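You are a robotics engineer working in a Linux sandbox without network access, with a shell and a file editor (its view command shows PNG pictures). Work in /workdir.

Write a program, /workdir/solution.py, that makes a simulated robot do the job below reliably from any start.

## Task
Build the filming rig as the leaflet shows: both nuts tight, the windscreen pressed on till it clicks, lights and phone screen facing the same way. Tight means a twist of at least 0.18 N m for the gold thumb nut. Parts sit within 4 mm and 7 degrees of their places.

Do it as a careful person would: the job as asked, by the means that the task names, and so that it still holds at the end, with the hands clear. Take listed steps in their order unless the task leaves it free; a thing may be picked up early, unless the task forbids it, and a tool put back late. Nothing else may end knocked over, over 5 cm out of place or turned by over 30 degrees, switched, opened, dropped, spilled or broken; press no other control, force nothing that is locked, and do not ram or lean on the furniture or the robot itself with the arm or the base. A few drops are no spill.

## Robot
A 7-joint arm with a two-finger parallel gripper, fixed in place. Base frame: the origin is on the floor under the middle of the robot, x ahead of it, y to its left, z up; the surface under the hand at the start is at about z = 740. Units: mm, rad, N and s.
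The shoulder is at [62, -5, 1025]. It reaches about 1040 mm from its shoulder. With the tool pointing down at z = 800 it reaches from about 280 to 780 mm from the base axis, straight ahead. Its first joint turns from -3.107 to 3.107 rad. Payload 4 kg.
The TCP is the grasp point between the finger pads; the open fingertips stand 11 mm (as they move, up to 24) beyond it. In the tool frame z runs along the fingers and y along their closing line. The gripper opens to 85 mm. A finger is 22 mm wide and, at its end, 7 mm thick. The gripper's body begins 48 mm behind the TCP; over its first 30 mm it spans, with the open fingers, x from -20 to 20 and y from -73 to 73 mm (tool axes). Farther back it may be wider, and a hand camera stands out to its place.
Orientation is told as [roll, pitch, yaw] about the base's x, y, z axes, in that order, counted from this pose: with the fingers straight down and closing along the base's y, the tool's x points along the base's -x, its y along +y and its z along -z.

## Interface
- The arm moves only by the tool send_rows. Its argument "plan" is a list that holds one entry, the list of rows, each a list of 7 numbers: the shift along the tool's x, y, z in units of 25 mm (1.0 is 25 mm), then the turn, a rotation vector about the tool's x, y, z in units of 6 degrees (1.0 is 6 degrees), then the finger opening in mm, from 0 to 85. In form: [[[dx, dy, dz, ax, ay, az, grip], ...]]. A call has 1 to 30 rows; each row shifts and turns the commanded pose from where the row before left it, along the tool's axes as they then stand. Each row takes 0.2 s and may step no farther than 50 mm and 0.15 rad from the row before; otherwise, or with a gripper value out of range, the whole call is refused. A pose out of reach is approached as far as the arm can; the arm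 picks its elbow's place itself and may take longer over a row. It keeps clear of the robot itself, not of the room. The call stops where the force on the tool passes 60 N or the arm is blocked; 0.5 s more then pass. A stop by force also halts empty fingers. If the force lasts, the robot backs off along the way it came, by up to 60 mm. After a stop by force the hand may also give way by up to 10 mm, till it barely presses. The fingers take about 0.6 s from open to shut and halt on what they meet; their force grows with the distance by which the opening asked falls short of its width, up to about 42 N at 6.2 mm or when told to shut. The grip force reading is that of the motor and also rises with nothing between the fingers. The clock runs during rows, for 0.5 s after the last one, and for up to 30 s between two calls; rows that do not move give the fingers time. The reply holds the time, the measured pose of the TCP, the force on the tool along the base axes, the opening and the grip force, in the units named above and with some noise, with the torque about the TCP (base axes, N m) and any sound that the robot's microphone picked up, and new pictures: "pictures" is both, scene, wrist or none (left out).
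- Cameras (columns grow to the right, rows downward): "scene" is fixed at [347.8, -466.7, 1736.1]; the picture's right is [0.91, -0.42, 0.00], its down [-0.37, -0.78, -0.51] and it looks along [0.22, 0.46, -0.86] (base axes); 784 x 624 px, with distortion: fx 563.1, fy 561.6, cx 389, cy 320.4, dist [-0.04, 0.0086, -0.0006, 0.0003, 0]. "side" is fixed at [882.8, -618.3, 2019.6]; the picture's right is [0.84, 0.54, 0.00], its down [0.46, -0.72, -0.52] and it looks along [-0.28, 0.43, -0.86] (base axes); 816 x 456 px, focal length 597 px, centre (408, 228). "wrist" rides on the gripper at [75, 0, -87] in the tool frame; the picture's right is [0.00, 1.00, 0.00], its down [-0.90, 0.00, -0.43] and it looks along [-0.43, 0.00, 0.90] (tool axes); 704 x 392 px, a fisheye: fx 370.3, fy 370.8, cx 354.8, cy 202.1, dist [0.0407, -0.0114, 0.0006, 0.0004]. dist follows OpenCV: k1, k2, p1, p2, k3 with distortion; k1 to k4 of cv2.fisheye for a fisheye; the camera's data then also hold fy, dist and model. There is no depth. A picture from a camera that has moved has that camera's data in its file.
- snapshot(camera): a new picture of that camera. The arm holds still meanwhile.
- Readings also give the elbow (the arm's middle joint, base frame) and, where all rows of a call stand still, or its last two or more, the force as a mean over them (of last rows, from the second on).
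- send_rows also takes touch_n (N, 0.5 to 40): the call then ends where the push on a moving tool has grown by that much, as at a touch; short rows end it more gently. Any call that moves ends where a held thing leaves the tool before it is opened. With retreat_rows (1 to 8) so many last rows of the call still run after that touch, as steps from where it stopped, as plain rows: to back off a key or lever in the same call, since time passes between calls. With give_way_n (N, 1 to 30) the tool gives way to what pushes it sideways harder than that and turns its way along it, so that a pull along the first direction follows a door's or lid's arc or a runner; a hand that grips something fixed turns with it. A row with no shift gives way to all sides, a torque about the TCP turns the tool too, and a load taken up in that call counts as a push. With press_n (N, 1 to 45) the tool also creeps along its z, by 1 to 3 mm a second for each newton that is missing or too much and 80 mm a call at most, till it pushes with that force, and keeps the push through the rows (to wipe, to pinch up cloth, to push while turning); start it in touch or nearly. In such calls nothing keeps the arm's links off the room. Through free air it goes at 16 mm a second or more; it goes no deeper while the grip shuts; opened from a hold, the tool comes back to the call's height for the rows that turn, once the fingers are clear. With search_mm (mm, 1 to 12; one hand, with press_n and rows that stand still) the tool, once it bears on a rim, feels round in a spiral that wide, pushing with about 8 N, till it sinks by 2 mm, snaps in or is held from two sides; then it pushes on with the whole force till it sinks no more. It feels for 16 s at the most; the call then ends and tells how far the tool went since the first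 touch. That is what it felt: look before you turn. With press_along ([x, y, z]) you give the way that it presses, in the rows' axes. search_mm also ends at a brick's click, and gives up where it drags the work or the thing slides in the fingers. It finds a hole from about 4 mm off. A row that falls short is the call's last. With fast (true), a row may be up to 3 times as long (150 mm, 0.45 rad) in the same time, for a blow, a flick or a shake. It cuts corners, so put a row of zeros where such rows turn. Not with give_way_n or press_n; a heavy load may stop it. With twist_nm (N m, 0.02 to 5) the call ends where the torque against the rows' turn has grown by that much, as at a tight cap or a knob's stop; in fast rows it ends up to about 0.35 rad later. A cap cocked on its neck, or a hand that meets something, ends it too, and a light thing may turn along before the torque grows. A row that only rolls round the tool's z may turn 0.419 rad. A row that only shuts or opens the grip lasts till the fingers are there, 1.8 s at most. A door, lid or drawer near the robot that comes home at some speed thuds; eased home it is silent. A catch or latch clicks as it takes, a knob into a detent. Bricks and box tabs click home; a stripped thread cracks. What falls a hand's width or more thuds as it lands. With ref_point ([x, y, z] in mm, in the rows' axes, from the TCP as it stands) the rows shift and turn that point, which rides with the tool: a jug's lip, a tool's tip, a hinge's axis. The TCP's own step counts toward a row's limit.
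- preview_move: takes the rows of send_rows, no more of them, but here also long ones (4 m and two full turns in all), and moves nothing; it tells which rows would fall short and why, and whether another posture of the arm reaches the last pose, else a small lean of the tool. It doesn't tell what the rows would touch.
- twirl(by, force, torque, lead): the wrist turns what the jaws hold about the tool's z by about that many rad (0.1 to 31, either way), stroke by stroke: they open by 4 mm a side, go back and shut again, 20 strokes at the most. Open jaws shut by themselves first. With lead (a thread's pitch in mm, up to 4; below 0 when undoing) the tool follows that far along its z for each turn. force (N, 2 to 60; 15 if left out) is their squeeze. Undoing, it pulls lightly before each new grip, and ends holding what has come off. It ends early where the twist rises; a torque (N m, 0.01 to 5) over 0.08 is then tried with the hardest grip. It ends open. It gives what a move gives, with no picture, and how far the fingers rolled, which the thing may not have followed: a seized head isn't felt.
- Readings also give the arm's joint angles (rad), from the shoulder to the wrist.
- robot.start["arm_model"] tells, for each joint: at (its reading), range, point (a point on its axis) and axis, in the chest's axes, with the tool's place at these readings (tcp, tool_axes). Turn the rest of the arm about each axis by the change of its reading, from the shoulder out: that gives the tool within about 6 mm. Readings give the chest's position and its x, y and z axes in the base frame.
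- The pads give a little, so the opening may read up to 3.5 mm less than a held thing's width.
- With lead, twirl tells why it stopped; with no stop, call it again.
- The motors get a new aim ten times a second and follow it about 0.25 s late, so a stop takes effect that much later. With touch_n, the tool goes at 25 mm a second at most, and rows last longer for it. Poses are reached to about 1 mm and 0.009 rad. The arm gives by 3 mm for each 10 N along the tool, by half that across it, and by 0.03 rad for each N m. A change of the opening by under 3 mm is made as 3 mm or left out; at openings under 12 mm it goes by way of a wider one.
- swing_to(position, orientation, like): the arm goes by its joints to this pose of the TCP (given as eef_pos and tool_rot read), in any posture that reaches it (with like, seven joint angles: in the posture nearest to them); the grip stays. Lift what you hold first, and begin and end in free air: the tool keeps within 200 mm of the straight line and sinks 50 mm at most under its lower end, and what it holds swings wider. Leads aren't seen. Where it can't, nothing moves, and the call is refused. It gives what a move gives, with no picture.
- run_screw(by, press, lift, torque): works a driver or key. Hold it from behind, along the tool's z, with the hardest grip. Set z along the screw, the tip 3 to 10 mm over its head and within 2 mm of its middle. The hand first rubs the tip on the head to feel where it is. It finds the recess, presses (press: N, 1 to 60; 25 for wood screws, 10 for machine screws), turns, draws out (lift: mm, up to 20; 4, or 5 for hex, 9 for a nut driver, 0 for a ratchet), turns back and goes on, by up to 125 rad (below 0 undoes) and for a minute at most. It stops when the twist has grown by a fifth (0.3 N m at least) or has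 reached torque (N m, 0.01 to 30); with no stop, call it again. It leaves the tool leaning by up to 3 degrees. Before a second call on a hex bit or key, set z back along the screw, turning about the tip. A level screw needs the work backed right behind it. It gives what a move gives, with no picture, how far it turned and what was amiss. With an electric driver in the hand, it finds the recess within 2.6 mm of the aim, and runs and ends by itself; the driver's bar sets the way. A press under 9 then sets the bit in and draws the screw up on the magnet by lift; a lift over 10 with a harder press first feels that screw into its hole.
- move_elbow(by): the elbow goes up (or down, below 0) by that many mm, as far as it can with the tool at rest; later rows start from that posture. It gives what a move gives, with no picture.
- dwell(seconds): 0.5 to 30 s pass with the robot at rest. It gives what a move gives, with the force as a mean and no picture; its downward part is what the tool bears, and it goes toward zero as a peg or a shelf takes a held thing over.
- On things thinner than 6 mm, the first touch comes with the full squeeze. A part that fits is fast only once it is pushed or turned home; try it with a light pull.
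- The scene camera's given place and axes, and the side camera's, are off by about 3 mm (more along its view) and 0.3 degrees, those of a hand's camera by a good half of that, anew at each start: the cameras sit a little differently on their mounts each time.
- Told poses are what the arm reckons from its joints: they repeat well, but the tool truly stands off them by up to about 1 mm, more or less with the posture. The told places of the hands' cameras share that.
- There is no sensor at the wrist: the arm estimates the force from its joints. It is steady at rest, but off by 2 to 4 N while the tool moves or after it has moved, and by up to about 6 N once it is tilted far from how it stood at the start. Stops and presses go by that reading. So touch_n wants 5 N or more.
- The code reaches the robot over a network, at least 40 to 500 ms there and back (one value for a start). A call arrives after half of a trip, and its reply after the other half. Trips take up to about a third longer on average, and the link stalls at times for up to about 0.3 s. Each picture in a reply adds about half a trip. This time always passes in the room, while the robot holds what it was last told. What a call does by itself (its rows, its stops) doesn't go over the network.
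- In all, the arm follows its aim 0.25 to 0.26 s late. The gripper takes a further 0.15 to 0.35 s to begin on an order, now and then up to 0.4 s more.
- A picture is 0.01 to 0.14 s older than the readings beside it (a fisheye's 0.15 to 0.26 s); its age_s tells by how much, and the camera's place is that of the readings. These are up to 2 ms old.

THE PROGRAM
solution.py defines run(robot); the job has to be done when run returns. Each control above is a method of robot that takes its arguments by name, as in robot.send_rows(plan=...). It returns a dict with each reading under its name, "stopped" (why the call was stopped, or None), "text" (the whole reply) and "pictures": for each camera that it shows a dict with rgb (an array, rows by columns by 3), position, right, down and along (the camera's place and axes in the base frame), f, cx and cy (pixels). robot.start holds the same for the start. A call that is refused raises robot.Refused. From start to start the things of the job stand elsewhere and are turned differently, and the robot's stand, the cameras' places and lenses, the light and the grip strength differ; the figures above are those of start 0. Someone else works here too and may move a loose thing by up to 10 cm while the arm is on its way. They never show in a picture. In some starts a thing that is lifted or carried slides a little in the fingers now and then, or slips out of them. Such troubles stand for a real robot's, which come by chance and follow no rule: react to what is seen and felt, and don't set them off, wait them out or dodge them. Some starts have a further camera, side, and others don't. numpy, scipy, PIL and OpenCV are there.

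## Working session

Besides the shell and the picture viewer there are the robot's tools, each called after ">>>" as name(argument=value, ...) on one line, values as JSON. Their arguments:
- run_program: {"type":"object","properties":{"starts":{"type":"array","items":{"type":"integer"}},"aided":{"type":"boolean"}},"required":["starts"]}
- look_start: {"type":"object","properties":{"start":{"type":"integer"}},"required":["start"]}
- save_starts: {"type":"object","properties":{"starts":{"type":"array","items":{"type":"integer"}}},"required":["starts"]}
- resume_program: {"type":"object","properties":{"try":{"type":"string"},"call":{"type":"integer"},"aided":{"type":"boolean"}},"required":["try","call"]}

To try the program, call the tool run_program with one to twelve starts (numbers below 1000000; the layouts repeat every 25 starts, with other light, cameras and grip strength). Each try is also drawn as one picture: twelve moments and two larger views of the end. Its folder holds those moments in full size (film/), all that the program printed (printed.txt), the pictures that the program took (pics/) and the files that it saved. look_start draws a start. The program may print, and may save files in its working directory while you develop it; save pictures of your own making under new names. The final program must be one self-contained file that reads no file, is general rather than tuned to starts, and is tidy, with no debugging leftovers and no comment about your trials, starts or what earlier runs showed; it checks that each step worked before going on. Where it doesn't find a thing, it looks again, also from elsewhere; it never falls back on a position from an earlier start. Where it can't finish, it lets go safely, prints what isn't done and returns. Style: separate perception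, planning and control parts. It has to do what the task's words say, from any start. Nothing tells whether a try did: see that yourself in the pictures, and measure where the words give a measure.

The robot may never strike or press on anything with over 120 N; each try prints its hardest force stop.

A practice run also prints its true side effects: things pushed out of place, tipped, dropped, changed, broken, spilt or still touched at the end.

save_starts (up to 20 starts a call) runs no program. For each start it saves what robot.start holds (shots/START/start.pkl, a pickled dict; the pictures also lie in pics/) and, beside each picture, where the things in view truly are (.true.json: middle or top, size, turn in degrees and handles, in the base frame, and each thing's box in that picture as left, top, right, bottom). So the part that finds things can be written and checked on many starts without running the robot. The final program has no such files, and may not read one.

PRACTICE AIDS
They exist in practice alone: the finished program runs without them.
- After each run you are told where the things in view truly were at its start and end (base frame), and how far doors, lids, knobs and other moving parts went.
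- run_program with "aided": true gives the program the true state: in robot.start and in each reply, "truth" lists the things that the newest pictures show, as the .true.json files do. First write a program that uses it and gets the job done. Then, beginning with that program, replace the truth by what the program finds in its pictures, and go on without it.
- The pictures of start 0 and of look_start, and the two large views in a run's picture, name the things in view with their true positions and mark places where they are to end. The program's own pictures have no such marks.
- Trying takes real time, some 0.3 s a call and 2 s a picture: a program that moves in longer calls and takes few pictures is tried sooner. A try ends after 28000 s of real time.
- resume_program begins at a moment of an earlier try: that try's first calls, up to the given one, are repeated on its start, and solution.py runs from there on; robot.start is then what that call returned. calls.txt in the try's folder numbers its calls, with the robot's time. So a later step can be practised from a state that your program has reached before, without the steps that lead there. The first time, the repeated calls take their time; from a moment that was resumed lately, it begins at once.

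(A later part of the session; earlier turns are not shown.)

```bash
cd /workdir && cat src/80_fitting.py src/90_job.py dev/rec.py
```

```text
# =====================================================================================
# Control: fitting a part into its seat
# =====================================================================================

THREAD_PITCH, NUT_TORQUE = 1.25, 0.3
NUDGES = (0, 0, 1.5, -1.5, 0, 3, -3)


class Fitting:
    """Brings the held part into its seat, makes it fast, and checks that it sits there."""

    def __init__(self, worker, target):
        self.worker, self.arm, self.world, self.load = worker, worker.arm, worker.world, worker.load
        self.seat, self.kind, self.host = target.seat, target.seat.kind, worker.world.the(target.seat.host)
        self.in_host = inv(self.host.frame) @ target.frame
        self.views = []
        self.home = self.idle = None

    @property
    def target(self):
        return Target(self.host.frame @ self.in_host, self.seat)

    @property
    def short(self):
        """How far the held part still is above its place."""
        return self.arm.tool[2, 3] - self.home[2, 3]

    def hover(self):
        """The tool's pose just above the seat, for the way that the part now sits in the fingers."""
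        if not best_target(Space(self.world), self.kind, self.load.grasp, [self.target]):
            if angle_between(self.load.grasp.hand, self.load.taken.hand) > 3 * DEG:
                raise Setback(f'the {self.kind.name} sits badly in the fingers')
        return shifted(self.target.frame @ inv(self.load.in_hand), self.target.drop * Z)

    def look(self):
        """Looks at the held part and at the host that is to take it."""
        view, in_hand = self.worker.look_at_load()
        self.views = self.views[-2:] + [view]
        fit = refit(self.world, self.host, self.views)
        if rating(fit) > ABSENT:
            self.world.move(self.host, fit.frame)
        self.home, self.idle = self.target.frame @ inv(in_hand), self.arm.force

    def take_aim(self, from_the_side):
        if from_the_side:
            stands = vantages(Space(self.world), self.worker.body(), self.hover(), self.host, self.world.solids(self.host))
            for stand in stands[len(self.views) > 0:][:1]:
                self.worker.travel(stand)
                self.look()
        for _ in range(3):
            self.worker.travel(self.hover())
            self.look()
            if norm(self.hover()[:3, 3] - self.arm.aim[:3, 3]) < 3:
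                return

    def enter(self, nudge, feel_round):
        """Lowers the part onto its seat and pushes; tells whether it has gone in."""
        arm, entry, floor = self.arm, self.seat.entry, self.home[2, 3] - 4
        arm.move(shifted(self.home, (entry + 6) * Z + nudge * unit(self.home[:3, 0] * (1, 1, 0))), speed=40)
        if not arm.lower(entry + 14):
            return False
        if self.kind is NUT:
            return self.short < entry + 1
        if self.short > entry - 3.5:
            arm.push(0.6 * min(self.seat.push, 30), self.idle, floor)
        if self.short > entry - 3.5 and feel_round:
            arm.rest(3, press_n=15, search_mm=3, press_along=(-arm.tool[2, :3]).tolist())
            arm.aim = arm.tool
        return self.short < entry - 3.5

    def run(self):
        for attempt, nudge in enumerate(NUDGES):
            self.take_aim(attempt in (0, 4))
            self.arm.sounds.clear()
            if self.enter(nudge, attempt in (1, 4)):
                break
            slid = self.short - self.seat.entry
            self.arm.move_by(max(self.target.drop - self.short, 6) * Z, speed=40)
            if slid > 1.5:
                self.load.in_hand = shifted(self.load.in_hand, -slid * self.arm.tool[2, :3])
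        else:
            raise Setback(f'the {self.kind.name} did not go in')
        firm = self.screw_down() if self.kind is NUT else self.push_home()
        thing = self.worker.let_go(self.target.frame, self.seat)
        height = self.confirm(thing)
        if self.kind is WINDSCREEN:
            firm = self.arm.heard('click', 'snap')
        if self.kind is not NUT and (not firm or height > 2.5):
            self.press_on(thing)

    def push_home(self):
        force = min(self.seat.push, 25)
        felt = self.arm.push(force, self.idle, self.home[2, 3] - 3)
        return felt > force - 4 and abs(self.short) < 2

    def screw_down(self):
        for _ in range(5):
            self.arm.twirl(by=31, force=20, torque=NUT_TORQUE, lead=THREAD_PITCH)
            if self.arm.reply['stopped']:
                break
        return self.arm.stopped_by('twist')

    def confirm(self, thing):
        """Looks whether the part sits in its seat; gives how much too high it does."""
        fit = examine(self.kind, thing.frame, [self.worker.look()], self.world.solids(thing), SEATED)
        return fit.frame[2, 3] - thing.frame[2, 3]

    def press_on(self, thing):
        """Presses on the part's top with the fingertips."""
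        arm, opening = self.arm, 20 if self.kind is MOUNT else 0
        top = self.kind.skin[norm(self.kind.skin[:, :2]) < 17, 2].max()
        tools = [thing.frame @ pose((top + tip_reach(opening)) * Z, turn(yaw * Z) @ FINGERS_DOWN)
                 for yaw in np.arange(4) * math.pi / 2]
        space = Space(self.world, thing)
        home = min(tools, key=lambda tool: strain_along(shifted(tool, 30 * Z), tool)
                   + crowding(space.clearance(hand_body(opening), tool)))
        arm.grip(opening)
        self.worker.travel(shifted(home, 30 * Z))
        arm.rest(3)
        idle = arm.force
        arm.lower(36)
        arm.push(self.seat.push, idle, home[2, 3] - 4)
        short = arm.tool[2, 3] - home[2, 3]
        arm.move_by(40 * Z, speed=100)
        return short

# =====================================================================================
# The job
# =====================================================================================

MOST_SETBACKS = 5


def install(worker, seat):
    """Brings a part to its seat, with as many grasps as that takes."""
    for _ in range(8):
        thing, transfer = plan_step(worker.world, seat)
        if not transfer:
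            raise Setback(f'no way was found to take the {seat.kind.name}')
        if not worker.take(thing, transfer.grasp):
            continue
        if transfer.target.seat:
            return Fitting(worker, transfer.target).run()
        worker.lay_down(transfer.target)
    raise Setback(f'the {seat.kind.name} did not get to its seat')


def stand_aside(worker, thing):
    """Moves a part that lies awkwardly toward standing at a free place."""
    for _ in range(3):
        transfer = plan_transfer(worker.world, thing)
        if not transfer:
            return
        if worker.take(thing, transfer.grasp):
            return worker.lay_down(transfer.target)


def recover(worker):
    if worker.load:
        worker.lay_down(None)
    worker.find_lost()


def prepare(worker):
    """Settles which way the rig faces, and makes room for it."""
    worker.first_survey()
    worker.find_lost()
    world = worker.world
    first_frame = world.the(BASE).frame
    for _ in range(MOST_SETBACKS):
        try:
            recover(worker)
            facing, drag, awkward = plan_site(world, first_frame)
            if drag:
                worker.drag_base(drag)
                continue
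            world.the(BASE).frame = world.the(BASE).frame @ facing
            for thing in awkward:
                stand_aside(worker, thing)
            return
        except Setback as setback:
            print(f'While making room: {setback}.')


def build(worker):
    setbacks = dict.fromkeys(SEATS, 0)
    while worker.world.open_seats():
        seat = min(worker.world.open_seats(), key=lambda seat: (seat.panel, setbacks[seat] // 3))
        if setbacks[seat] >= MOST_SETBACKS:
            return
        try:
            recover(worker)
            install(worker, seat)
        except Setback as setback:
            print(f'Step {seat.panel}: {setback}.')
            setbacks[seat] += 1


def run(robot):
    worker = Worker(robot)
    prepare(worker)
    build(worker)

# ---------------- dev: recording and resuming ----------------
import pickle, traceback, time as _time, base64
np.set_printoptions(precision=2, suppress=True, linewidth=170)
KINDS = {k.name: k for k in list(globals().values()) if isinstance(k, Kind)}
DEV = dict(log=[], states={}, notes=[], worker=None)
def note(*a):
    DEV['notes'].append('[%d] ' % (len(DEV['log']) - 1) + ' '.join(str(round(x, 2)) if isinstance(x, float) else str(x) for x in a))
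    if DEV.get('echo'): _print(DEV['notes'][-1])
_print = print
def print(*a): note(*a)
def state_of(w):
    return dict(table=w.world.table, mount=w.mount_error, things=[(t.kind.name, t.frame.copy(), SEATS.index(t.seat) if t.seat else None) for t in w.world.things])
def restore(w, s):
    w.world.table, w.mount_error = s['table'], s['mount']
    w.world.things = [Thing(KINDS[n], f, None if i is None else SEATS[i]) for n, f, i in s['things']]
def strip(r):
    return {**r, 'pictures': {k: {a: b for a, b in p.items() if a != 'rgb'} for k, p in (r.get('pictures') or {}).items()}}
class Recorder:
    def __init__(s, robot):
        s.robot, s.start, s.Refused = robot, robot.start, robot.Refused
        DEV['log'].append(('start', {}, strip(robot.start)))
    def __getattr__(s, name):
        def call(**k):
            t0 = _time.time()
            try: r = getattr(s.robot, name)(**k)
            except s.Refused as e:
                DEV['log'].append((name, k, str(e))); note('REFUSED', name, e); raise
            DEV['log'].append((name, k, dict(strip(r), real=_time.time() - t0)))
            if 'heard' in r['text']: note('SOUND', r.get('heard'))
            return r
        return call
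def hook(owner, name, after=None, before=None):
    d = globals(); f = d[name] if owner is None else getattr(owner, name)
    def g(*a, **k):
        if before: before(*a, **k)
        r = f(*a, **k)
        if after: after(r, *a, **k)
        return r
    if owner is None: d[name] = g
    else: setattr(owner, name, g)
def delta(a, b, p=(0, 0, 0)): return '%s %s' % (apply(b, p) - apply(a, p), rotvec_of(b[:3, :3] @ a[:3, :3].T) / DEG)
def brief(f): return '%.2f(%.2f/%.2f/%.0f)' % (rating(f), f.score, f.colour, f.amount)
TN = {'base':'rig base','bar':'rig bar','microphone':'pencil mic','phone':'purple phone','leaflet':'rig leaflet'}
def terr(kind, frame):
    r = next((r for n, k, r in [e for e in DEV['log'] if e][::-1] if not isinstance(r, str) and r.get('truth')), None)
    c = [t for t in r['truth'] if TN.get(kind.name, kind.name) in t['name']] if r else []
    if not c: return ''
    m = apply(frame, kind.middle); t = min(c, key=lambda t: norm(m - t['centre']))
    return ' T%s t%d' % ((t['centre'] - m).round(1), t['tilt'])
hook(None, 'note_changes', lambda r, *a: (DEV.update(quiet=0), (r[0] or r[1]) and note('  CHANGES', [[t.kind.name for t in x] for x in r])), lambda *a: DEV.update(quiet=1))
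hook(None, 'refit', lambda r, w, t, v: (not DEV.get('quiet') or rating(r) < 0.2) and note('  refit', t.kind.name, brief(r), delta(t.frame, r.frame, t.kind.middle), terr(t.kind, r.frame)))
hook(None, 'search_near', lambda r, w, k, p, *a, **o: note('  NEAR', k.name, brief(r), apply(r.frame, k.middle) - p, 'tilt', round(tilt_of(r.frame) / DEG), terr(k, r.frame)))
hook(None, 'fit_load', lambda r, k, h, v, *a: note('  load %.2f/%.0f' % (r[0].score, r[0].amount), 'SLIP' if r[1] else '', delta(h, r[0].frame), terr(k, v.tool @ r[0].frame)))
hook(None, 'plan_site', lambda r, *a: note('site', r and (r[0][0, 0], r[1], [t.kind.name for t in r[2]]), 'cpu', _time.process_time()))
hook(Fitting, 'enter', lambda r, f, *a: note('  enter', r, a, 'short', float(f.short), f.arm.tool[:2, 3] - f.home[:2, 3]))
hook(Fitting, 'push_home', lambda r, f: note('  home', r, float(f.short)))
hook(Fitting, 'screw_down', lambda r, f: note('  screwed', r, float(f.short), f.arm.reply['stopped']))
hook(Fitting, 'confirm', lambda r, f, t: note('  confirm', r, DEV.get('seated'), terr(t.kind, t.frame)))
hook(None, 'examine', lambda r, k, fr, v, o, st, *a, **b: st is SEATED and DEV.update(seated=brief(r) + delta(fr, r.frame)))
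hook(Fitting, 'press_on', lambda r, f, t: note('  pressed', r, f.arm.sounds))
hook(Arm, 'push', lambda r, a, f, i, fl: note('    push %d felt %.1f over floor %.1f' % (f, r, a.tool[2, 3] - fl)))
hook(Worker, 'first_survey', lambda r, w: note('survey', w.world.missing() and [k.name for k in w.world.missing()], [(t.kind.name, terr(t.kind, t.frame)) for t in w.world.things if 0]))
def _save(w, seat):
    DEV['states'][SEATS.index(seat)] = DEV['states']['c%d' % (len(DEV['log']) - 1)] = (len(DEV['log']) - 1, state_of(w))
    if SEATS.index(seat) >= STOP: raise KeyboardInterrupt
    note('=== seat', SEATS.index(seat), seat.kind.name, 't', w.arm.reply['time'], 'cpu', _time.process_time())
    if w.arm.reply.get('truth'): w.arm.robot.snapshot(camera='scene')
hook(None, 'install', before=_save)
hook(Worker, '__init__', lambda r, w, *a: DEV.update(worker=w))
hook(Worker, 'take', before=lambda w, t, g: note('take', t.kind.name, 'cost', float(g.cost), 'w', g.width, 'tilt', round(tilt_of(g.tool_at(t.kind, t.frame), -Z) / DEG), 'up-tilt', round(tilt_of(g.hand, -Z) / DEG)))
hook(Worker, 'close_on', lambda r, w, *a: note('  width', w.arm.opening))
_prepare = prepare
def prepare(w):
    if STATE: restore(w, pickle.loads(base64.b64decode(STATE)))
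    else: _prepare(w)
_run = run
def run(robot):
    try: _run(Recorder(robot))
    except KeyboardInterrupt: pass
    except Exception: note(traceback.format_exc()[-900:])
    if DEV['worker']: DEV['states']['end'] = (len(DEV['log']) - 1, state_of(DEV['worker']))
    if not DEV.get('echo'):
        pickle.dump(dict(log=DEV['log'], states=DEV['states'], state0=STATE), open('log.pkl', 'wb'))
        open('notes.txt', 'w').write('\n'.join(DEV['notes']) + '\n')
        _print(DEV['notes'][-1][-200:])
```

```bash
cd /workdir && cat dev/lib.py dev/replay.py dev/ed.py dev/pics.py dev/calls.py dev/worlds.py; cat tmp/w.txt | cut -c1-220
```

```text
import glob,pickle,sys,inspect,json,time
sys.path.insert(0,'/workdir/dev')
from mont import mont
for f in sorted(glob.glob('/workdir/src/*.py')): exec(compile(open(f).read(),f,'exec'))
np.set_printoptions(precision=2,suppress=True,linewidth=170)
def load(run):
    S=pickle.load(open(f'/workdir/runs/{run}/shots.pkl','rb')); out=[]
    for p in S:
        v=View(p,pose(*p['tcp']),p['grip']); v.name=p['name']; v.truth=p.get('truth'); v.q=p.get('q'); out.append(v)
    return out
def overlay(v,items,scale=3,pad=15,crop=True,size=None):
    P=[]
    for shape,T in items:
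        p=apply(T,shape.contours(apply(inv(T),v.eye))[0]); P.append(v.project(p))
    P=np.vstack(P); P=P[v.inside(P,0)]
    if crop and len(P): lo=np.maximum(P.min(0)-pad,0).astype(int); hi=np.minimum(P.max(0)+pad,v.size).astype(int)
    else: lo=np.array([0,0]);hi=v.size
    if size: scale=size/max(hi-lo)
    im=cv2.resize(v.rgb[lo[1]:hi[1],lo[0]:hi[0]],None,fx=scale,fy=scale,interpolation=cv2.INTER_CUBIC)
    for p in (P-lo+.5)*scale-.5: cv2.circle(im,(int(p[0]*16),int(p[1]*16)),14,(0,255,0),-1,cv2.LINE_AA,4)
    return np.ascontiguousarray(im[::-1,::-1]) if v.fisheye else im
def rectify(v,T,o,ex,ey,xr,yr,ppm=8,grid=5):
    xs=np.arange(xr[0],xr[1],1/ppm);ys=np.arange(yr[1],yr[0],-1/ppm)
    P=np.asarray(o,float)+xs[None,:,None]*ex+ys[:,None,None]*ey
    im=cv2.remap(v.rgb,v.project(apply(T,P)).astype(np.float32),None,cv2.INTER_CUBIC)
    for x in range(int(np.ceil(xr[0]/grid))*grid,int(xr[1]),grid):
        for y in range(int(np.ceil(yr[0]/grid))*grid,int(yr[1]),grid):
            c=(int(round((x-xr[0])*ppm)),int(round((yr[1]-y)*ppm)))
            cv2.circle(im,c,2 if x%(2*grid)==0 and y%(2*grid)==0 else 1,(0,200,0),-1)
        if x%(2*grid)==0: cv2.putText(im,str(x),(int((x-xr[0])*ppm)-10,12),0,.4,(0,130,0),1)
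    for y in range(int(np.ceil(yr[0]/grid/2))*2*grid,int(yr[1]),2*grid): cv2.putText(im,str(y),(0,int((yr[1]-y)*ppm)+4),0,.4,(0,130,0),1)
    return im
def flat(x,y,z,yaw): return pose((x,y,z),turn(Z*yaw*DEG))
class Ob:
    def __init__(s,fn,T,views,free='',st=None,**P):
        s.fn=fn;s.T=T;s.T0=T;s.views=views;s.P={k:float(p.default) for k,p in inspect.signature(fn).parameters.items()};s.P.update(P);s.P0=dict(s.P)
        s.free=list(s.P) if free=='*' else free.split(); s.st=springs((20,20,.3),(.003,.003,.2)) if st is None else st
def bundle(obs,he=None,fit_he=True,vs=(0.3,0.001),reaches=(7,5,4,3,2,2,2),psig=1.0,verbose=True):
    views=list({id(v):v for o in obs for v in o.views}.values())
    he=np.zeros(6) if he is None else np.array(he,float); vd={id(v):np.zeros(6) for v in views}
    n=6; vi={}
    for v in views: vi[id(v)]=n;n+=6
    for o in obs: o.i=n;n+=6+len(o.free)
    tw=lambda t:pose(t[:3],turn(t[3:]))
    for reach in reaches:
        for v in views: v.frame=v.told@tw(he)@tw(vd[id(v)]); v.cache.pop('hand',None)
        K=np.zeros((n,n));st=np.zeros(n);C=[];G=[];W=[]
        K[:6,:6]=springs(2.,.006) if fit_he else springs(1e-4,1e-7); st[:6]=he if fit_he else 0
        for v in views: i=vi[id(v)];K[i:i+6,i:i+6]=springs(*vs);st[i:i+6]=vd[id(v)]
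        for o in obs:
            sh=o.fn(**o.P);o.shape=sh; i=o.i;K[i:i+6,i:i+6]=o.st; st[i:i+6]=np.r_[o.T[:3,3]-o.T0[:3,3],rotvec_of(o.T[:3,:3]@o.T0[:3,:3].T)]
            alt=[]
            for j,k in enumerate(o.free):
                K[i+6+j,i+6+j]=psig**-2; st[i+6+j]=o.P[k]-o.P0[k]; alt.append(o.fn(**{**o.P,k:o.P[k]+1e-4}))
            o.sc=[]
            for v in o.views:
                m=match_edges(v,sh,o.T,reach,own_hand=getattr(o,'own',False))
                if not m: continue
                c=np.zeros((len(m.gap),n)); c[:,i:i+6]=twist_columns(m,o.T[:3,3])
                cc=-twist_columns(m,v.eye); Rc=v.frame[:3,:3]; cc=np.hstack([cc[:,:3]@Rc,cc[:,3:]@Rc]); c[:,:6]=cc; c[:,vi[id(v)]:vi[id(v)]+6]=cc
                e=apply(inv(o.T),v.eye); p0=sh.all_contours(e)[0]
                for j,a in enumerate(alt):
                    p1=a.all_contours(e)[0]
                    if len(p1)==len(p0): c[:,i+6+j]=(((p1-p0)[m.number]/1e-4)@o.T[:3,:3].T*m.slope).sum(1)
                C.append(c);G.append(m.gap);W.append(m.weight*m.trust); o.sc.append((m.weight*m.trust*np.exp(-.5*(m.gap/.8)**2)).sum()/m.weight.sum())
        step,N=robust_step(np.vstack(C),np.concatenate(G),np.concatenate(W),.4*reach,K,st)
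        he+=step[:6]
        for v in views: vd[id(v)]+=step[vi[id(v)]:vi[id(v)]+6]
        for o in obs:
            o.T=twisted(o.T,step[o.i:o.i+6],o.T[:3,3])
            for j,k in enumerate(o.free): o.P[k]+=step[o.i+6+j]
    sg=np.sqrt(np.diag(np.linalg.inv(N)))
    for v in views: v.frame=v.told@tw(he)@tw(vd[id(v)]); v.d=vd[id(v)]
    if verbose:
        print('he',he[:3],he[3:]/DEG,'sig',sg[:3],sg[3:6]/DEG,'view rms',np.sqrt((np.array(list(vd.values()))**2).mean(0))*[1,1,1,57,57,57])
        for o in obs:
            o.shape=o.fn(**o.P)
            print(o.fn.__name__,o.T[:3,3],Rotation.from_matrix(o.T[:3,:3]).as_euler('xyz',degrees=True),'score',np.array(o.sc))
            if o.free: print('    ',', '.join(f'{k}={o.P[k]:.2f}'+('?' if sg[o.i+6+j]>.3 else '') for j,k in enumerate(o.free)))
    return he
from replay import full_log
KINDS={k.name:k for k in list(globals().values()) if isinstance(k,Kind)}
class Try:
    def __init__(s,run): s.D=full_log(run); s.L=s.D['log']
    def world(s,seat):
        st=s.D['states'][seat][1]; return World(st['table'],[Thing(KINDS[n],f,None if i is None else SEATS[i]) for n,f,i in st['things']])
    def view(s,i,load=None):
        r=s.L[i][2];p=r['pictures']['wrist'];v=View(p,camera_frame(p)@inv(CAMERA_MOUNT),r['grip_width'],load);v.correct(s.D['states']['end'][1]['mount']);v.truth=r.get('truth');return v
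    def he(s): M=s.D['states']['end'][1]['mount']; return np.r_[M[:3,3],rotvec_of(M[:3,:3])]
# replay(run, own=True) -> runs the try's own solution.py (or the present src) on its recorded replies
import pickle,glob,sys,cv2,numpy as np
sys.path.insert(0,'/workdir/dev')
def full_log(run):
    D=pickle.load(open(f'/workdir/runs/{run}/log.pkl','rb')); L=D['log']
    for cam in ('wrist','scene','side'):
        need=[r['pictures'][cam] for n,k,r in L if not isinstance(r,str) and cam in r['pictures']]
        files=sorted(glob.glob(f'/workdir/runs/{run}/pics/*_{cam}.png'),key=lambda f:int(f.split('/')[-1].split('_')[0]))
        if len(files)!=len(need): print('pics',cam,len(files),len(need))
        for p,f in zip(need[::-1],files[::-1]): p['rgb']=np.ascontiguousarray(cv2.imread(f)[...,::-1])
    return D
class Player:
    class Refused(Exception): pass
    def __init__(s,L,upto): s.L=L;s.i=0;s.start=L[0][2];s.upto=upto
    def __getattr__(s,name):
        def call(**k):
            s.i+=1
            if s.i>=len(s.L) or s.i>s.upto: raise KeyboardInterrupt
            n,k0,r=s.L[s.i]
            if n!=name or set(k)!=set(k0): print('DIVERGED at',s.i,name,n); raise KeyboardInterrupt
            if isinstance(r,str): raise s.Refused(r)
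            return r
        return call
def program(run,own=True):
    G={'__name__':'sol'}; import types; m=types.ModuleType('sol'); sys.modules['sol']=m; G=m.__dict__
    if own: exec(compile(open(f'/workdir/runs/{run}/solution.py').read(),f'/workdir/runs/{run}/solution.py','exec'),G)
    else:
        for f in sorted(glob.glob('/workdir/src/*.py'))+['/workdir/dev/rec.py']: exec(compile(open(f).read(),f,'exec'),G)
        G['STOP']=99
    return G
def replay(run,G,seat=None,upto=1e9,echo=True):
    import base64
    D=full_log(run); P=Player(D['log'],upto); G['STATE']=D['state0']; G['DEV']['echo']=True
    if not echo: G['_print']=lambda *a:None
    if seat is not None:
        n,s=D['states'][seat]; G['STATE']=base64.b64encode(pickle.dumps(s)); P.i=n; P.start=D['log'][n][2]; G['DEV']['log']+=[None]*n
    G['run'](P); return G['DEV']['worker']
def ed(p,*pairs):
    p='/workdir/'+p; s=open(p).read()
    for a,b in zip(pairs[::2],pairs[1::2]):
        assert s.count(a)==1,(s.count(a),a)
        s=s.replace(a,b)
    open(p,'w').write(s)
def redef(p,name,new):
    """replace a top-level def/class or a method (name with leading 4 spaces)"""
    import re
    p='/workdir/'+p; L=open(p).read().split('\n'); ind=len(name)-len(name.lstrip()); name=name.strip()
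    i=[k for k,l in enumerate(L) if re.match(' '*ind+r'(def|class) '+name+r'\b',l)]; assert len(i)==1,(name,i); i=i[0]
    j=i+1
    while j<len(L) and (not L[j].strip() or len(L[j])-len(L[j].lstrip())>ind): j+=1
    while not L[j-1].strip(): j-=1
    if not new.strip():
        while not L[i-1].strip(): i-=1
    L[i:j]=new.strip('\n').split('\n') if new.strip() else []
    open(p,'w').write('\n'.join(L))
# pics.py RUN COLS SCALE CALL[:x0,y0,x1,y1]...
import sys; sys.path.insert(0,'/workdir/dev')
from replay import *; from mont import mont
L=full_log(sys.argv[1])['log']; ims=[]
for a in sys.argv[4:]:
    i,_,c=a.partition(':'); im=np.ascontiguousarray(L[int(i)][2]['pictures']['wrist']['rgb'])
    if c: x0,y0,x1,y1=map(int,c.split(',')); im=im[y0:y1,x0:x1].copy()
    cv2.putText(im,i,(3,12),0,.4,(0,160,0),1); ims.append(im)
mont(ims,int(sys.argv[2]),scale=float(sys.argv[3]))
import sys,pickle,numpy as np
np.set_printoptions(precision=2,suppress=True,linewidth=200)
L=pickle.load(open(f'/workdir/runs/{sys.argv[1]}/log.pkl','rb'))['log']
known=('time','eef_pos','tool_rot','ft_force','ft_torque','grip_width','grip_force','joint angles','elbow','chest position','chest axes','mean force')
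for spec in sys.argv[2:]:
    a,_,b=spec.partition('-')
    for i in range(int(a),min(int(b or a)+1,len(L))):
        n,k,r=L[i]
        o={x:(np.round(y,2).tolist() if not isinstance(y,str) else y) for x,y in k.items() if x not in('plan','position','orientation','press_along')}
        if 'plan' in k: n='rows%d'%len(k['plan'][0])
        if isinstance(r,str): print(i,n,o,r); continue
        if 'eef_pos' not in r: print(i,n,o,r['text'][:300]); continue
        o.pop('like',0)
        print(i,n,' '.join(f'{x}={y}' for x,y in o.items()),'t',r['time'],r['eef_pos'],'F',r.get('mean force',r['ft_force']),'T',r['ft_torque'],'w',r['grip_width'],'q',np.array(r['joint angles']),' | '.join(l for l in r['text'].split('\n') if l.split(':')[0] not in known and not l.startswith('pic'))[:400])
# worlds from truth, for offline planning
exec(open('/workdir/dev/lib.py').read())
def truth_world(s):
    T=pickle.load(open('/workdir/tmp/truth0.pkl','rb'))[s]; W=World()
    K={'rig base':BASE,'battery':BATTERY,'rig bar':BAR,'nut':NUT,'ring light':RING_LIGHT,'cradle':CRADLE,'fill':FILL_LIGHT,'mount':MOUNT,'filter':FILTER,'pencil':MICROPHONE,'purple phone':PHONE,'pop':POP_SHIELD,'windscreen':WINDSCREEN,'rig leaflet':LEAFLET}
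    for t in T:
        k=[v for n,v in K.items() if n in t['name']]
        if not k: continue
        k=k[0];R=turn(t['yaw']*DEG*Z)@turn(t['tilt']*DEG*X)
        if k is FILL_LIGHT:
            d={3:'009_start28',21:'010_start46',23:'010_start48'}.get(s)
            if d: R=dict(pickle.load(open(f'/workdir/tmp/det_{d}.pkl','rb'))[0])['fill light'][:3,:3]
        F=pose(t['centre']-R@k.middle,R)
        if not any(x[0] is k for x in STORES): F[2,3]-=apply(F,k.skin)[:,2].min()-740
        W.things.append(Thing(k,F))
    for b,k,x in ((PEG_BLOCK,RING_LIGHT,135),(SLOTTED_BLOCK,PHONE,61)):
        F=W.the(k).frame@pose(rot=turn(90*DEG*Z))@pose((-x,0,0));F[2,3]=740;W.things.append(Thing(b,F))
    try: W.table=pickle.load(open(f'/workdir/tmp/table{s}.pkl','rb'))[0];L=pickle.load(open(f'/workdir/tmp/table{s}.pkl','rb'))[1]
    except FileNotFoundError:
        d=pickle.load(open(f'/workdir/shots/{s}/start.pkl','rb'));tool=pose(d['eef_pos'],FINGERS_DOWN)
        V=[View(p,tool,85) for p in d['pictures'].values()];c=W.the(BASE).middle-SHOULDER
        W.find_table(V,math.atan2(c[1],c[0]));P=apply(W.table,TABLE.skin)
        L=W.search_table(LEAFLET,Field(V,P.min(0)-200,P.max(0)+200,5,W.solids()),W.solids());print('leaf',s,rating(L),L.frame[:3,3],W.table[:3,3]);L=L.frame
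        pickle.dump((W.table,L),open(f'/workdir/tmp/table{s}.pkl','wb'))
    if not W.all(LEAFLET): W.things.append(Thing(LEAFLET,L))
    return W
if __name__=='__main__':
    for s in map(int,sys.argv[1:]):
        W=truth_world(s);b=W.the(BASE);t0=time.time()
        facing,drag,awk=plan_site(W,b.frame);t1=time.time()
        b.frame=F=(drag.base_at(b.frame) if drag else b.frame)@facing;c=rehearse(W,F)[0];out=''
        for t in awk:
            out+=' | '+t.kind.name
            for _ in range(3):
                x=plan_transfer(W,t);out+=' %.1f'%x.cost if x else ' NONE'
                if not x: break
                t.frame=x.target.frame
                if tilt_of(t.frame)<.7: break
        print(s,'front %4.0f'%(math.atan2(-F[1,1],-F[0,1])/DEG),' '.join('%3.1f'%x if x<99 else ' XX' for x in c),'%.0f+%.0fs'%(t1-t0,time.time()-t1),drag and (drag.side,round(drag.angle/DEG),drag.slide) or '',out,flush=True)
0 front   95 0.6 0.1 0.0 0.0 1.3 2.6 0.2 0.2 0.1 0.9 0.1 0.2 0.4 2+1s  
1 front   -1 0.2 1.0 0.1 0.1 5.8 5.9 0.1 0.1 0.2 1.4 1.4 0.3 0.3 6+2s (1, 10, 0)  | microphone mount 8.7 | fill light 9.2 5.3
2 front -156 0.2 0.7 0.1 0.1 0.2 6.1 0.0 0.1 0.6 0.1 0.1 0.2 0.2 8+1s (1, 17, 0)  | fill light 5.8
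3 front  -87 0.1 0.1 0.0 0.0 0.5 5.6 0.2 0.6 0.0 0.7 4.4 0.2 0.7 2+3s   | fill light 11.0
5 front  -81 1.1 0.1 0.1 0.2 0.3 5.5 0.2 0.5 0.0 0.0 0.0 0.2 0.0 7+2s (-1, -10, 0)  | fill light 9.1 5.5
4 front  -10 0.3 0.1 0.0 0.0 0.9 6.9 0.0 0.3 0.0 0.6 0.6 1.3 0.8 10+3s (-1, -10, 0)  | fill light 10.3 6.5
6 front  123 1.7 0.5 0.1 1.9 0.9 5.7 0.3 0.2 0.0 0.2 0.0 0.2 0.7 2+4s   | fill light 11.4 5.6
8 front  -96 0.2 0.1 0.0 0.2 0.4 5.5 0.1 0.7 0.0 0.1 0.0 0.2 0.1 2+1s   | fill light 8.0
7 front  135 0.1 0.5 0.2 5.5 0.7 6.0 0.7 0.1 0.0 0.2 0.1 0.2 5.5 6+4s   | thumb nut 4.1 | fill light 9.2 5.7 | windscreen 3.5
9 front  177 0.3 0.1 0.0 0.1 0.3 5.6 0.1 0.1 0.1 0.5 0.1 0.2 0.0 2+3s   | fill light 9.6 6.0
10 front  -59 0.1 0.1 0.0 0.3 0.4 5.5 0.1 0.5 0.0 0.3 0.1 0.2 0.3 2+3s   | fill light 9.7 6.0
12 front   -3 1.1 0.1 0.1 0.4 0.2 2.9 0.6 0.1 0.0 0.6 0.1 1.2 0.8 25+6s (1, -10, 0) 
11 front  -24 0.3 2.8 0.0 5.5 4.1 5.6 0.5 0.3 0.1 1.1 0.1 0.2 0.4 75+13s (1, -24, 0)  | thumb nut 3.6 | fill light 9.6
13 front  -15 0.2 0.0 0.0 0.0 0.9 5.5 0.1 0.1 0.1 1.1 0.1 0.2 5.5 42+23s   | fill light 6.1 | windscreen 3.5
14 front  -78 0.3 0.1 0.0 0.1 1.8 5.5 0.1 0.5 0.0 0.6 0.2 0.2 0.0 22+18s   | fill light 9.5 5.8
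16 front  123 0.2 0.0 0.0 0.1 0.2 6.1 2.9 0.7 0.0 0.1 0.1 0.2 0.1 22+6s (1, -10, 0)  | fill light 7.3
15 front  -10 0.6 0.0 0.2 5.5 1.8 2.3 0.0 0.2 0.0 0.3 0.1 0.7 0.1 56+6s (-1, -10, 0)  | thumb nut 3.6
18 front  -34 0.2 0.1 0.0 0.0 0.4 5.6 0.1 0.6 0.2 1.2 0.6 0.2 0.0 7+91s   | fill light NONE
19 front -154 0.5 0.4 0.0 5.5 0.5 5.9 0.2 0.1 0.0 0.7 0.1 0.2 0.1 3+2s   | thumb nut 3.6 | fill light 9.1 5.3
20 front   72  XX  XX  XX  XX  XX  XX  XX  XX  XX  XX  XX 3.9 0.1 0+0s  
17 front  -27 0.5 1.9 0.0  XX 5.8 6.2 2.4  XX 0.2 0.1 0.2 0.2 0.0 72+61s   | microphone mount NONE | fill light NONE
22 front  -21 0.1 0.5 0.0 0.0 0.4 5.5 0.1 0.6 0.0 0.7 0.6 0.2 2.7 21+5s (1, 10, 0)  | fill light 8.9 5.2
23 front -161 5.8 0.4 0.0 5.5 1.4 0.4 0.1 0.1 3.6 0.2 0.5 0.2 0.2 10+4s   | battery 6.2 | thumb nut 3.6
24 front  -10 0.3 0.3 0.0 5.5 0.2 2.0 0.0 0.1 0.0 0.3 0.2 0.5 0.1 11+1s (-1, -10, 0)  | thumb nut 3.6
21 front  -81 0.1 4.1 0.0 0.1 0.4 9.8 1.2 0.5 0.1 0.2 0.5 0.2 0.3 84+1s (1, 10, 0)  | fill light 5.6
```

```bash
cd /workdir && grep -n "windscreen" runs/017_start50/notes.txt | head -20; for s in 50 51 52 53 54 55 56 57; do echo "== $s"; grep -A3 "take windscreen" runs/017_start$s/notes.txt | grep width; done; ls runs/017_start50; tail -25 runs/017_start50/notes.txt | cut -c1-200
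```

```text
176:[403] === seat 12 windscreen t 1099.9 cpu 39.0
177:[404] take windscreen cost 0.12 w 40 tilt 23 up-tilt 23
178:[408]   refit windscreen 0.69(0.92/0.85/47) [-0.6  -0.44 -0.61] [0.01 0.02 0.01]  T[0.  0.6 0.5] t0
179:[410]   refit windscreen 0.64(0.80/0.85/91) [ 0.75 -0.33  0.47] [0.01 0.02 0.01]  T[-0.7  0.9  0.1] t0
180:[414] Step 7: the fingers missed the windscreen.
181:[414] === seat 12 windscreen t 1117.2 cpu 39.18
182:[415] take windscreen cost 0.22 w 40 tilt 30 up-tilt 30
183:[419]   refit windscreen 0.33(0.94/0.40/44) [ 0.12  0.97 -0.19] [ 0.03  0.01 -0.03]  T[ 0.2 -0.1  0.2] t0
184:[419]   NEAR windscreen 0.33(0.94/0.40/44) [ 0.13  0.91 -0.06] tilt 0  T[ 0.2 -0.   0.1] t0
185:[421]   refit windscreen 0.36(0.90/0.43/88) [ 0.14 -0.46  0.43] [0.01 0.01 0.  ]  T[ 0.   0.4 -0.2] t0
186:[421]   NEAR windscreen 0.36(0.89/0.43/88) [ 0.15 -0.47  0.44] tilt 0  T[ 0.   0.4 -0.2] t0
187:[425] Step 7: the fingers missed the windscreen.
188:[425] === seat 12 windscreen t 1135.3 cpu 40.52
189:[426] take windscreen cost 0.22 w 40 tilt 30 up-tilt 30
190:[430]   refit windscreen 0.33(0.97/0.40/41) [ 0.16  0.33 -0.46] [ 0.   -0.02 -0.07]  T[-0.1  0.   0.3] t0
191:[430]   NEAR windscreen 0.33(0.97/0.40/41) [ 0.11  0.32 -0.38] tilt 0  T[-0.1  0.   0.2] t0
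192:[432]   refit windscreen 0.57(0.95/0.64/85) [-0.02  0.1  -0.16] [-0.02 -0.03 -0.08]  T[-0.1 -0.1  0.4] t0
193:[436] Step 7: the fingers missed the windscreen.
194:[436] === seat 12 windscreen t 1155.4 cpu 41.2
195:[437] take windscreen cost 0.22 w 40 tilt 30 up-tilt 30
== 50
== 51
== 52
[509]   width 28.8
== 53
[390]   width 28.5
== 54
== 55
== 56
== 57
calls.txt
film
film.png
log.pkl
notes.txt
pics
printed.txt
solution.py
[414] Step 7: the fingers missed the windscreen.
[414] === seat 12 windscreen t 1117.2 cpu 39.18
[415] take windscreen cost 0.22 w 40 tilt 30 up-tilt 30
[419]   refit windscreen 0.33(0.94/0.40/44) [ 0.12  0.97 -0.19] [ 0.03  0.01 -0.03]  T[ 0.2 -0.1  0.2] t0
[419]   NEAR windscreen 0.33(0.94/0.40/44) [ 0.13  0.91 -0.06] tilt 0  T[ 0.2 -0.   0.1] t0
[421]   refit windscreen 0.36(0.90/0.43/88) [ 0.14 -0.46  0.43] [0.01 0.01 0.  ]  T[ 0.   0.4 -0.2] t0
[421]   NEAR windscreen 0.36(0.89/0.43/88) [ 0.15 -0.47  0.44] tilt 0  T[ 0.   0.4 -0.2] t0
[425] Step 7: the fingers missed the windscreen.
[425] === seat 12 windscreen t 1135.3 cpu 40.52
[426] take windscreen cost 0.22 w 40 tilt 30 up-tilt 30
[430]   refit windscreen 0.33(0.97/0.40/41) [ 0.16  0.33 -0.46] [ 0.   -0.02 -0.07]  T[-0.1  0.   0.3] t0
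[430]   NEAR windscreen 0.33(0.97/0.40/41) [ 0.11  0.32 -0.38] tilt 0  T[-0.1  0.   0.2] t0
[432]   refit windscreen 0.57(0.95/0.64/85) [-0.02  0.1  -0.16] [-0.02 -0.03 -0.08]  T[-0.1 -0.1  0.4] t0
[436] Step 7: the fingers missed the windscreen.
[436] === seat 12 windscreen t 1155.4 cpu 41.2
[437] take windscreen cost 0.22 w 40 tilt 30 up-tilt 30
[442]   refit windscreen 0.49(0.93/0.58/63) [ 1.48  1.8  -0.37] [0.01 0.01 0.01]  T[-1.6 -0.9  0.8] t0
[442]   NEAR windscreen 0.49(0.93/0.58/63) [ 1.27  1.53 -0.07] tilt 0  T[-1.4 -0.6  0.5] t0
[444]   refit windscreen 0.51(0.76/0.70/126) [-0.97 -0.88  0.77] [0.01 0.01 0.02]  T[-0.6  0.   0. ] t0
[448] Step 7: the fingers missed the windscreen.
[448] === seat 12 windscreen t 1181.3 cpu 41.61
[449] take windscreen cost 0.22 w 40 tilt 30 up-tilt 30
[455]   refit windscreen 0.59(0.96/0.67/63) [ 1.9  -0.48 -0.89] [ 0.01 -0.01 -0.05]  T[-2.5  0.5  0.9] t0
[457]   refit windscreen 0.56(0.88/0.67/126) [-0.61  0.31  0.62] [ 0.02 -0.01 -0.03]  T[-1.9  0.2  0.3] t0
[461] Step 7: the fingers missed the windscreen.
```

```bash
cd /workdir && cut -c1-170 runs/017_start52/notes.txt | grep -v refit
```

```text
[12] REFUSED swing_to it found no way there; nothing moved
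[20] survey [] []
[20] site (np.float64(-1.0), Drag(side=-1, angle=0.29670597283903605, slide=0), ['fill light']) cpu 33.13
[28]   width 20.1
[36]   NEAR base 0.64(0.65/0.98/753) [-1.87 -6.59  0.46] tilt 0  T[ 2.1  0.4 -0.1] t0
[36] site (np.float64(-1.0), None, ['fill light']) cpu 36.14
[36] take fill light cost 0.34 w 62 tilt 37 up-tilt 52
[44]   width 62.0
[51]   load 0.69/100 SLIP [-6.89  0.02  9.8 ] [-0.03  2.08  0.  ]  T[0.2 0.9 9.4] t3
[55] === seat 0 battery t 141.5 cpu 37.2
[56] take battery cost 0.0 w 46 tilt 0 up-tilt 0
[66]   width 45.9
[70] Step 2: the battery slipped out of the fingers.
[76]   NEAR battery 0.91(0.95/1.00/141) [ 5.15 12.68 12.56] tilt 0  T[ 2.   0.9 -0.6] t0
[76] === seat 0 battery t 174.8 cpu 38.46
[77] take battery cost 0.0 w 46 tilt 0 up-tilt 0
[85]   width 45.9
[90]   load 0.88/58  [-0.14 -0.09  0.01] [0.   0.06 0.06]  T[ 0.9  0.2 -0.4] t0
[92]   load 0.92/58  [-0.06 -0.06  0.01] [0.   0.08 0.07]  T[ 0.5  0.2 -1. ] t0
[98]     push 18 felt 16.9 over floor 9.8
[98]   enter False (0, False) short 5.85 [0.6  0.08]
[101]   load 0.91/58  [-0.07 -0.06  0.01] [-0.    0.09  0.06]  T[ 1.2  0.5 -0. ] t0
[108]     push 18 felt 18.0 over floor 8.5
[108]   enter True (0, True) short 4.48 [ 0.37 -0.42]
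[112]     push 25 felt 24.4 over floor 7.0
[112]   home False 3.98
[115]   confirm 5.46 0.87(0.95/0.99/70)[0.38 0.09 5.46] [ 3.53  1.54 -0.15]  T[1.6 0.2 4.9] t5
[124]     push 35 felt 34.1 over floor 4.9
[125]   pressed 0.93 []
[125] === seat 1 bar t 244.4 cpu 39.09
[126] take bar cost 0.16 w 30 tilt 8 up-tilt 8
[136]   width 30.1
[141]   load 0.65/63  [ 0.17 -0.01  0.01] [-0.   -0.1  -0.01]  T[ 1.3  0.1 -1.9] t1
[143]   load 0.68/63  [0.15 0.02 0.01] [-0.   -0.14 -0.04]  T[ 1.3  0.  -2.8] t1
[145]   enter True (0, False) short 3.5 [0.6  0.27]
[148]     push 20 felt 19.6 over floor 6.5
[148]   home False 3.5
[151]   confirm 1.41 0.78(0.81/1.00/124)[-0.02  0.78  1.41] [ 0.07  0.32 -0.12]  T[1.  0.  1.1] t0
[160]     push 20 felt 18.2 over floor 4.9
[161]   pressed 0.95 []
[161] === seat 2 thumb nut t 308.7 cpu 39.57
[162] take thumb nut cost 0.0 w 28 tilt 0 up-tilt 0
[171]   width 27.6
[176]   load 0.84/26  [-0.09 -0.03 -0.  ] [ 0.   -0.01 -0.  ]  T[1.2 0.5 0.8] t0
[178]   load 0.82/26  [-0.17 -0.   -0.  ] [ 0.   -0.01 -0.  ]  T[ 1.6 -0.1  0.9] t0
[180]   enter True (0, False) short 6.57 [-0.4   0.21]
[184]   screwed True -0.33 the twist at the wrist rose to the torque asked for
[187]   confirm -0.67 0.51(0.88/0.65/47)[-0.07  0.31 -0.67] [ 1.17  0.45 -0.  ]  T[ 1.3  0.5 -0.6] t0
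[187] === seat 3 thumb nut t 544.7 cpu 40.21
[188] take thumb nut cost 0.0 w 28 tilt 0 up-tilt 0
[196]   width 27.9
[201]   load 0.85/27  [-0.07 -0.04  0.  ] [ 0. -0.  0.]  T[0.8 0.3 0.5] t0
[203]   load 0.84/27  [-0.08 -0.01  0.  ] [0. 0. 0.]  T[1.4 0.1 0.1] t0
[205]   enter True (0, False) short 6.92 [-0.19  0.29]
[208]   screwed True 0.12 the twist at the wrist rose to the torque asked for
[211]   confirm -0.71 0.50(0.87/0.66/38)[-0.15  0.18 -0.71] [0.17 1.29 0.  ]  T[ 0.8 -0.1 -0.6] t0
[211] === seat 4 microphone mount t 761.3 cpu 40.86
[212] take microphone mount cost 0.07 w 32 tilt 17 up-tilt 15
[221]   width 31.9
[227]   load 0.62/97  [-0.33 -0.12  0.  ] [ 0.02  0.11 -0.06]  T[ 1.3 -0.2  0.5] t0
[229]   load 0.67/97  [-0.44 -0.06 -0.01] [ 0.01  0.   -0.02]  T[1.6 0.4 1. ] t0
[231]   enter True (0, False) short -0.75 [0.5 0.2]
[235]     push 25 felt 19.0 over floor -2.0
[235]   home False -5.05
[238]   confirm 0.53 0.68(0.85/0.84/117)[-0.02  0.2   0.53] [-0.13  0.33 -0.06]  T[ 1.3  0.3 -0.8] t0
[246]     push 30 felt 28.7 over floor 3.6
[247]   pressed -0.39 []
[247] === seat 5 fill light t 818.4 cpu 41.39
[248] take fill light cost 0.0 w 62 tilt 0 up-tilt 0
[256]   width 62.0
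[260] Step 5: the fill light slipped out of the fingers.
[266]   NEAR fill light 0.60(0.61/1.00/352) [ 1.28  0.98 40.28] tilt 0  T[1.5 0.3 0.7] t0
[266] === seat 5 fill light t 851.4 cpu 43.6
[267] take fill light cost 0.0 w 62 tilt 0 up-tilt 0
[275]   width 62.0
[280]   load 0.51/236  [-0.35 -0.21 -0.01] [ 0.03  0.15 -0.07]  T[ 2.1 -0.3  1.5] t1
[282]   load 0.51/237  [-0.37  0.03 -0.01] [-0.01  0.13 -0.03]  T[1.7 0.1 0.8] t1
[284]   enter True (0, False) short -1.81 [ 0.13 -0.09]
[288]     push 20 felt 19.3 over floor 0.9
[288]   home False -2.11
[291]   confirm -0.89 0.63(0.65/1.00/233)[-0.81 -0.36 -0.89] [-0.39  1.38 -0.04]  T[ 1.8 -0.  -1.1] t0
[298]     push 20 felt 18.4 over floor 3.4
[299]   pressed -0.59 []
[299] === seat 6 phone cradle t 908.1 cpu 44.93
[300] take phone cradle cost 0.0 w 77 tilt 0 up-tilt 0
[304]   NEAR phone cradle 0.44(0.60/0.75/296) [-0.01  0.01 -0.68] tilt 0  T[ 1.2  0.4 -0.3] t0
[306]   NEAR phone cradle 0.40(0.59/0.69/584) [-0.01 -0.03  0.13] tilt 0  T[ 1.3  0.5 -0.2] t0
[308]   width 76.9
[313]   load 0.58/210 SLIP [ 0.3  -0.1   5.61] [0.07 0.12 0.06]  T[ 1.3  0.1 -0.4] t0
[315]   load 0.59/210  [-0.14  0.01  0.  ] [ 0.   -0.05  0.08]  T[ 0.7 -0.3  0.3] t0
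[317]   enter True (0, False) short -0.52 [ 0.12 -0.19]
[321]     push 25 felt 24.3 over floor 2.3
[321]   home True -0.72
[324]   confirm -1.16 0.48(0.56/0.87/271)[-0.36 -0.35 -1.16] [0.   0.27 0.05]  T[ 0.7 -0.4 -0.7] t0
[324] === seat 7 ring light t 954.9 cpu 51.4
[325] take ring light cost 0.0 w 18.4 tilt 0 up-tilt 0
[333]   width 18.0
[338]   load 0.80/44  [-0.75 -0.08  0.01] [ 0.   -0.17 -0.08]  T[ 1.  -1.   0.5] t1
[340]   load 0.73/44  [-0.86 -0.06  0.01] [ 0.   -0.19 -0.07]  T[ 0.8 -0.7  1. ] t1
[342]   enter True (0, False) short -1.22 [0.21 0.05]
[346]     push 20 felt 18.5 over floor 1.6
[346]   home True -1.42
[349]   confirm -3.68 0.85(0.92/1.00/81)[ 0.16 -0.02 -3.68] [-0.52  0.2   0.12]  T[ 1.4 -0.1 -1.2] t0
[349] === seat 8 microphone t 995.2 cpu 51.8
[350] take microphone cost 0.0 w 21.6 tilt 0 up-tilt 0
[358]   width 22.0
[363]   load 0.75/59  [ 0.14 -0.21  0.  ] [ 0.08 -0.06 -0.  ]  T[ 1.   0.1 -0. ] t1
[365]   load 0.72/59  [ 0.29 -0.21  0.  ] [ 0.07 -0.01 -0.  ]  T[ 0.6  0.2 -0. ] t1
[367]   enter True (0, False) short -0.08 [0.53 0.12]
[372]     push 25 felt 23.5 over floor 0.7
[372]   home False -2.28
[375]   confirm 0.95 0.36(0.72/0.55/55)[ 0.33 -0.5   0.95] [-0.27  0.01 -0.  ]  T[ 0.7  0.4 -0.2] t0
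[383]     push 30 felt 28.2 over floor 3.7
[384]   pressed -0.32 []
[384] === seat 9 phone t 1048.6 cpu 52.58
[385] take phone cost 0.01 w 68 tilt 8 up-tilt 8
[393]   width 67.9
[400]   load 0.80/158  [ 0.31  0.02 -0.  ] [-0.02 -0.01  0.06]  T[ 0.5  0.3 -0.7] t1
[402]   load 0.83/158  [ 0.3   0.03 -0.  ] [-0.02 -0.    0.06]  T[ 0.2  0.6 -0.9] t1
[404]   enter True (0, False) short 4.1 [-0.06  0.03]
[408]     push 25 felt 23.4 over floor 7.2
[408]   home False 4.2
[411]   confirm 0.8 0.44(0.80/0.58/158)[-0.3  -0.28  0.8 ] [-0.16  0.52 -0.12]  T[ 1.3 -0.1 -0.1] t0
[419]     push 25 felt 23.0 over floor 3.9
[420]   pressed -0.1 []
[420] === seat 10 light filter t 1118.1 cpu 53.66
[421] take light filter cost 0.0 w 3 tilt 0 up-tilt 0
[429]   width 2.5
[434]   load 0.84/42  [-0.01  0.19  0.  ] [-0.06 -0.    0.14]  T[  0.8   1.7 -14. ] t0
[436]   load 0.72/51 SLIP [ 8.02  1.29 -1.61] [-0.87  3.44  0.9 ]  T[ -2.2   6.6 -15.2] t2
[438]   load 0.71/39 SLIP [-23.65   0.96   6.63] [ -0.73 -23.79   0.66]  T[ 0.7 -4.9 -6.1] t5
[440]   load 0.73/36 SLIP [-8.15 -0.38  6.85] [ 0.27 -4.29  0.12]  T[ 1.5 -4.1  4.3] t14
[446]     push 13 felt 11.8 over floor 51.8
[446]   enter False (0, False) short 47.84 [-0.27 -2.09]
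[449]   load 0.76/39 SLIP [16.9  -1.28  7.64] [ 0.89 12.   -0.36]  T[-2.6  6.8  6.4] t18
[451]   load 0.76/39  [-0.05 -0.1  -0.  ] [ 0.03 -0.03 -0.04]  T[-1.8  5.7  8.1] t7
[453]   enter True (0, True) short 39.57 [-0.52 -0.43]
[457]     push 22 felt 20.7 over floor 40.7
[457]   home False 37.67
[459] SOUND thud
[460]   confirm -0.68 0.00(0.66/0.00/75)[ 0.85 -0.04 -0.68] [-0.22 -0.35  1.4 ]  T[  43.4   20.8 -111. ] t90
[466]     push 22 felt 0.0 over floor -1.5
[467]   pressed -5.51 ['heard: thud']
[467] === seat 11 pop shield t 1190.1 cpu 55.31
[468] take pop shield cost 0.27 w 6 tilt 22 up-tilt 23
[477]   width 5.9
[483]   load 0.93/15  [ 0.15 -0.09  0.02] [ 0.02  0.03 -0.1 ]  T[ 1.4 -0.4  0.9] t1
[485]   load 0.89/15  [ 0.11 -0.09  0.01] [ 0.02  0.02 -0.1 ]  T[ 1.4 -0.3  1.3] t1
[487]   enter True (0, False) short -1.41 [0.48 0.21]
[492]     push 20 felt 19.2 over floor 1.4
[492]   home True -1.61
[495]   confirm -3.83 0.26(0.93/0.32/43)[ 0.02  0.01 -3.83] [-0.07  0.15  0.09]  T[ 1.4 -0.2 -0.1] t0
[495] === seat 12 windscreen t 1236.5 cpu 55.86
[496] take windscreen cost 0.01 w 40 tilt 8 up-tilt 8
[502]   NEAR windscreen 0.60(0.91/0.73/54) [-7.87 79.31 -0.11] tilt 0  T[2.  0.3 0.7] t0
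[502]   CHANGES [['windscreen'], []]
[502] take windscreen cost 0.05 w 40 tilt 15 up-tilt 15
[509]   width 28.8
[515]   load 0.38/33 SLIP [13.39 -0.08 -2.43] [ 0.09 26.97 -0.  ]  T[-0.9 -1.3 -2.5] t0
[518]   load 0.26/27 SLIP [-5.44 -0.02  0.59] [  0.03 -16.17  -0.01]  T[-2.1 -1.8 -1.4] t27
[520]   load 0.95/35 SLIP [-6.97  0.09 -0.03] [ -0.14 -12.49  -0.02]  T[ 0.2  0.  -0. ] t11
[522]   enter True (0, False) short 0.79 [0.33 0.13]
[523] SOUND snap
[526]     push 25 felt 18.8 over floor -1.3
[526]   home False -4.31
[529]   confirm -0.79 0.10(0.92/0.12/44)[-0.12 -0.93 -0.79] [-0.29 -0.04 -0.01]  T[ 0.3 -0.8 -0.8] t0
```

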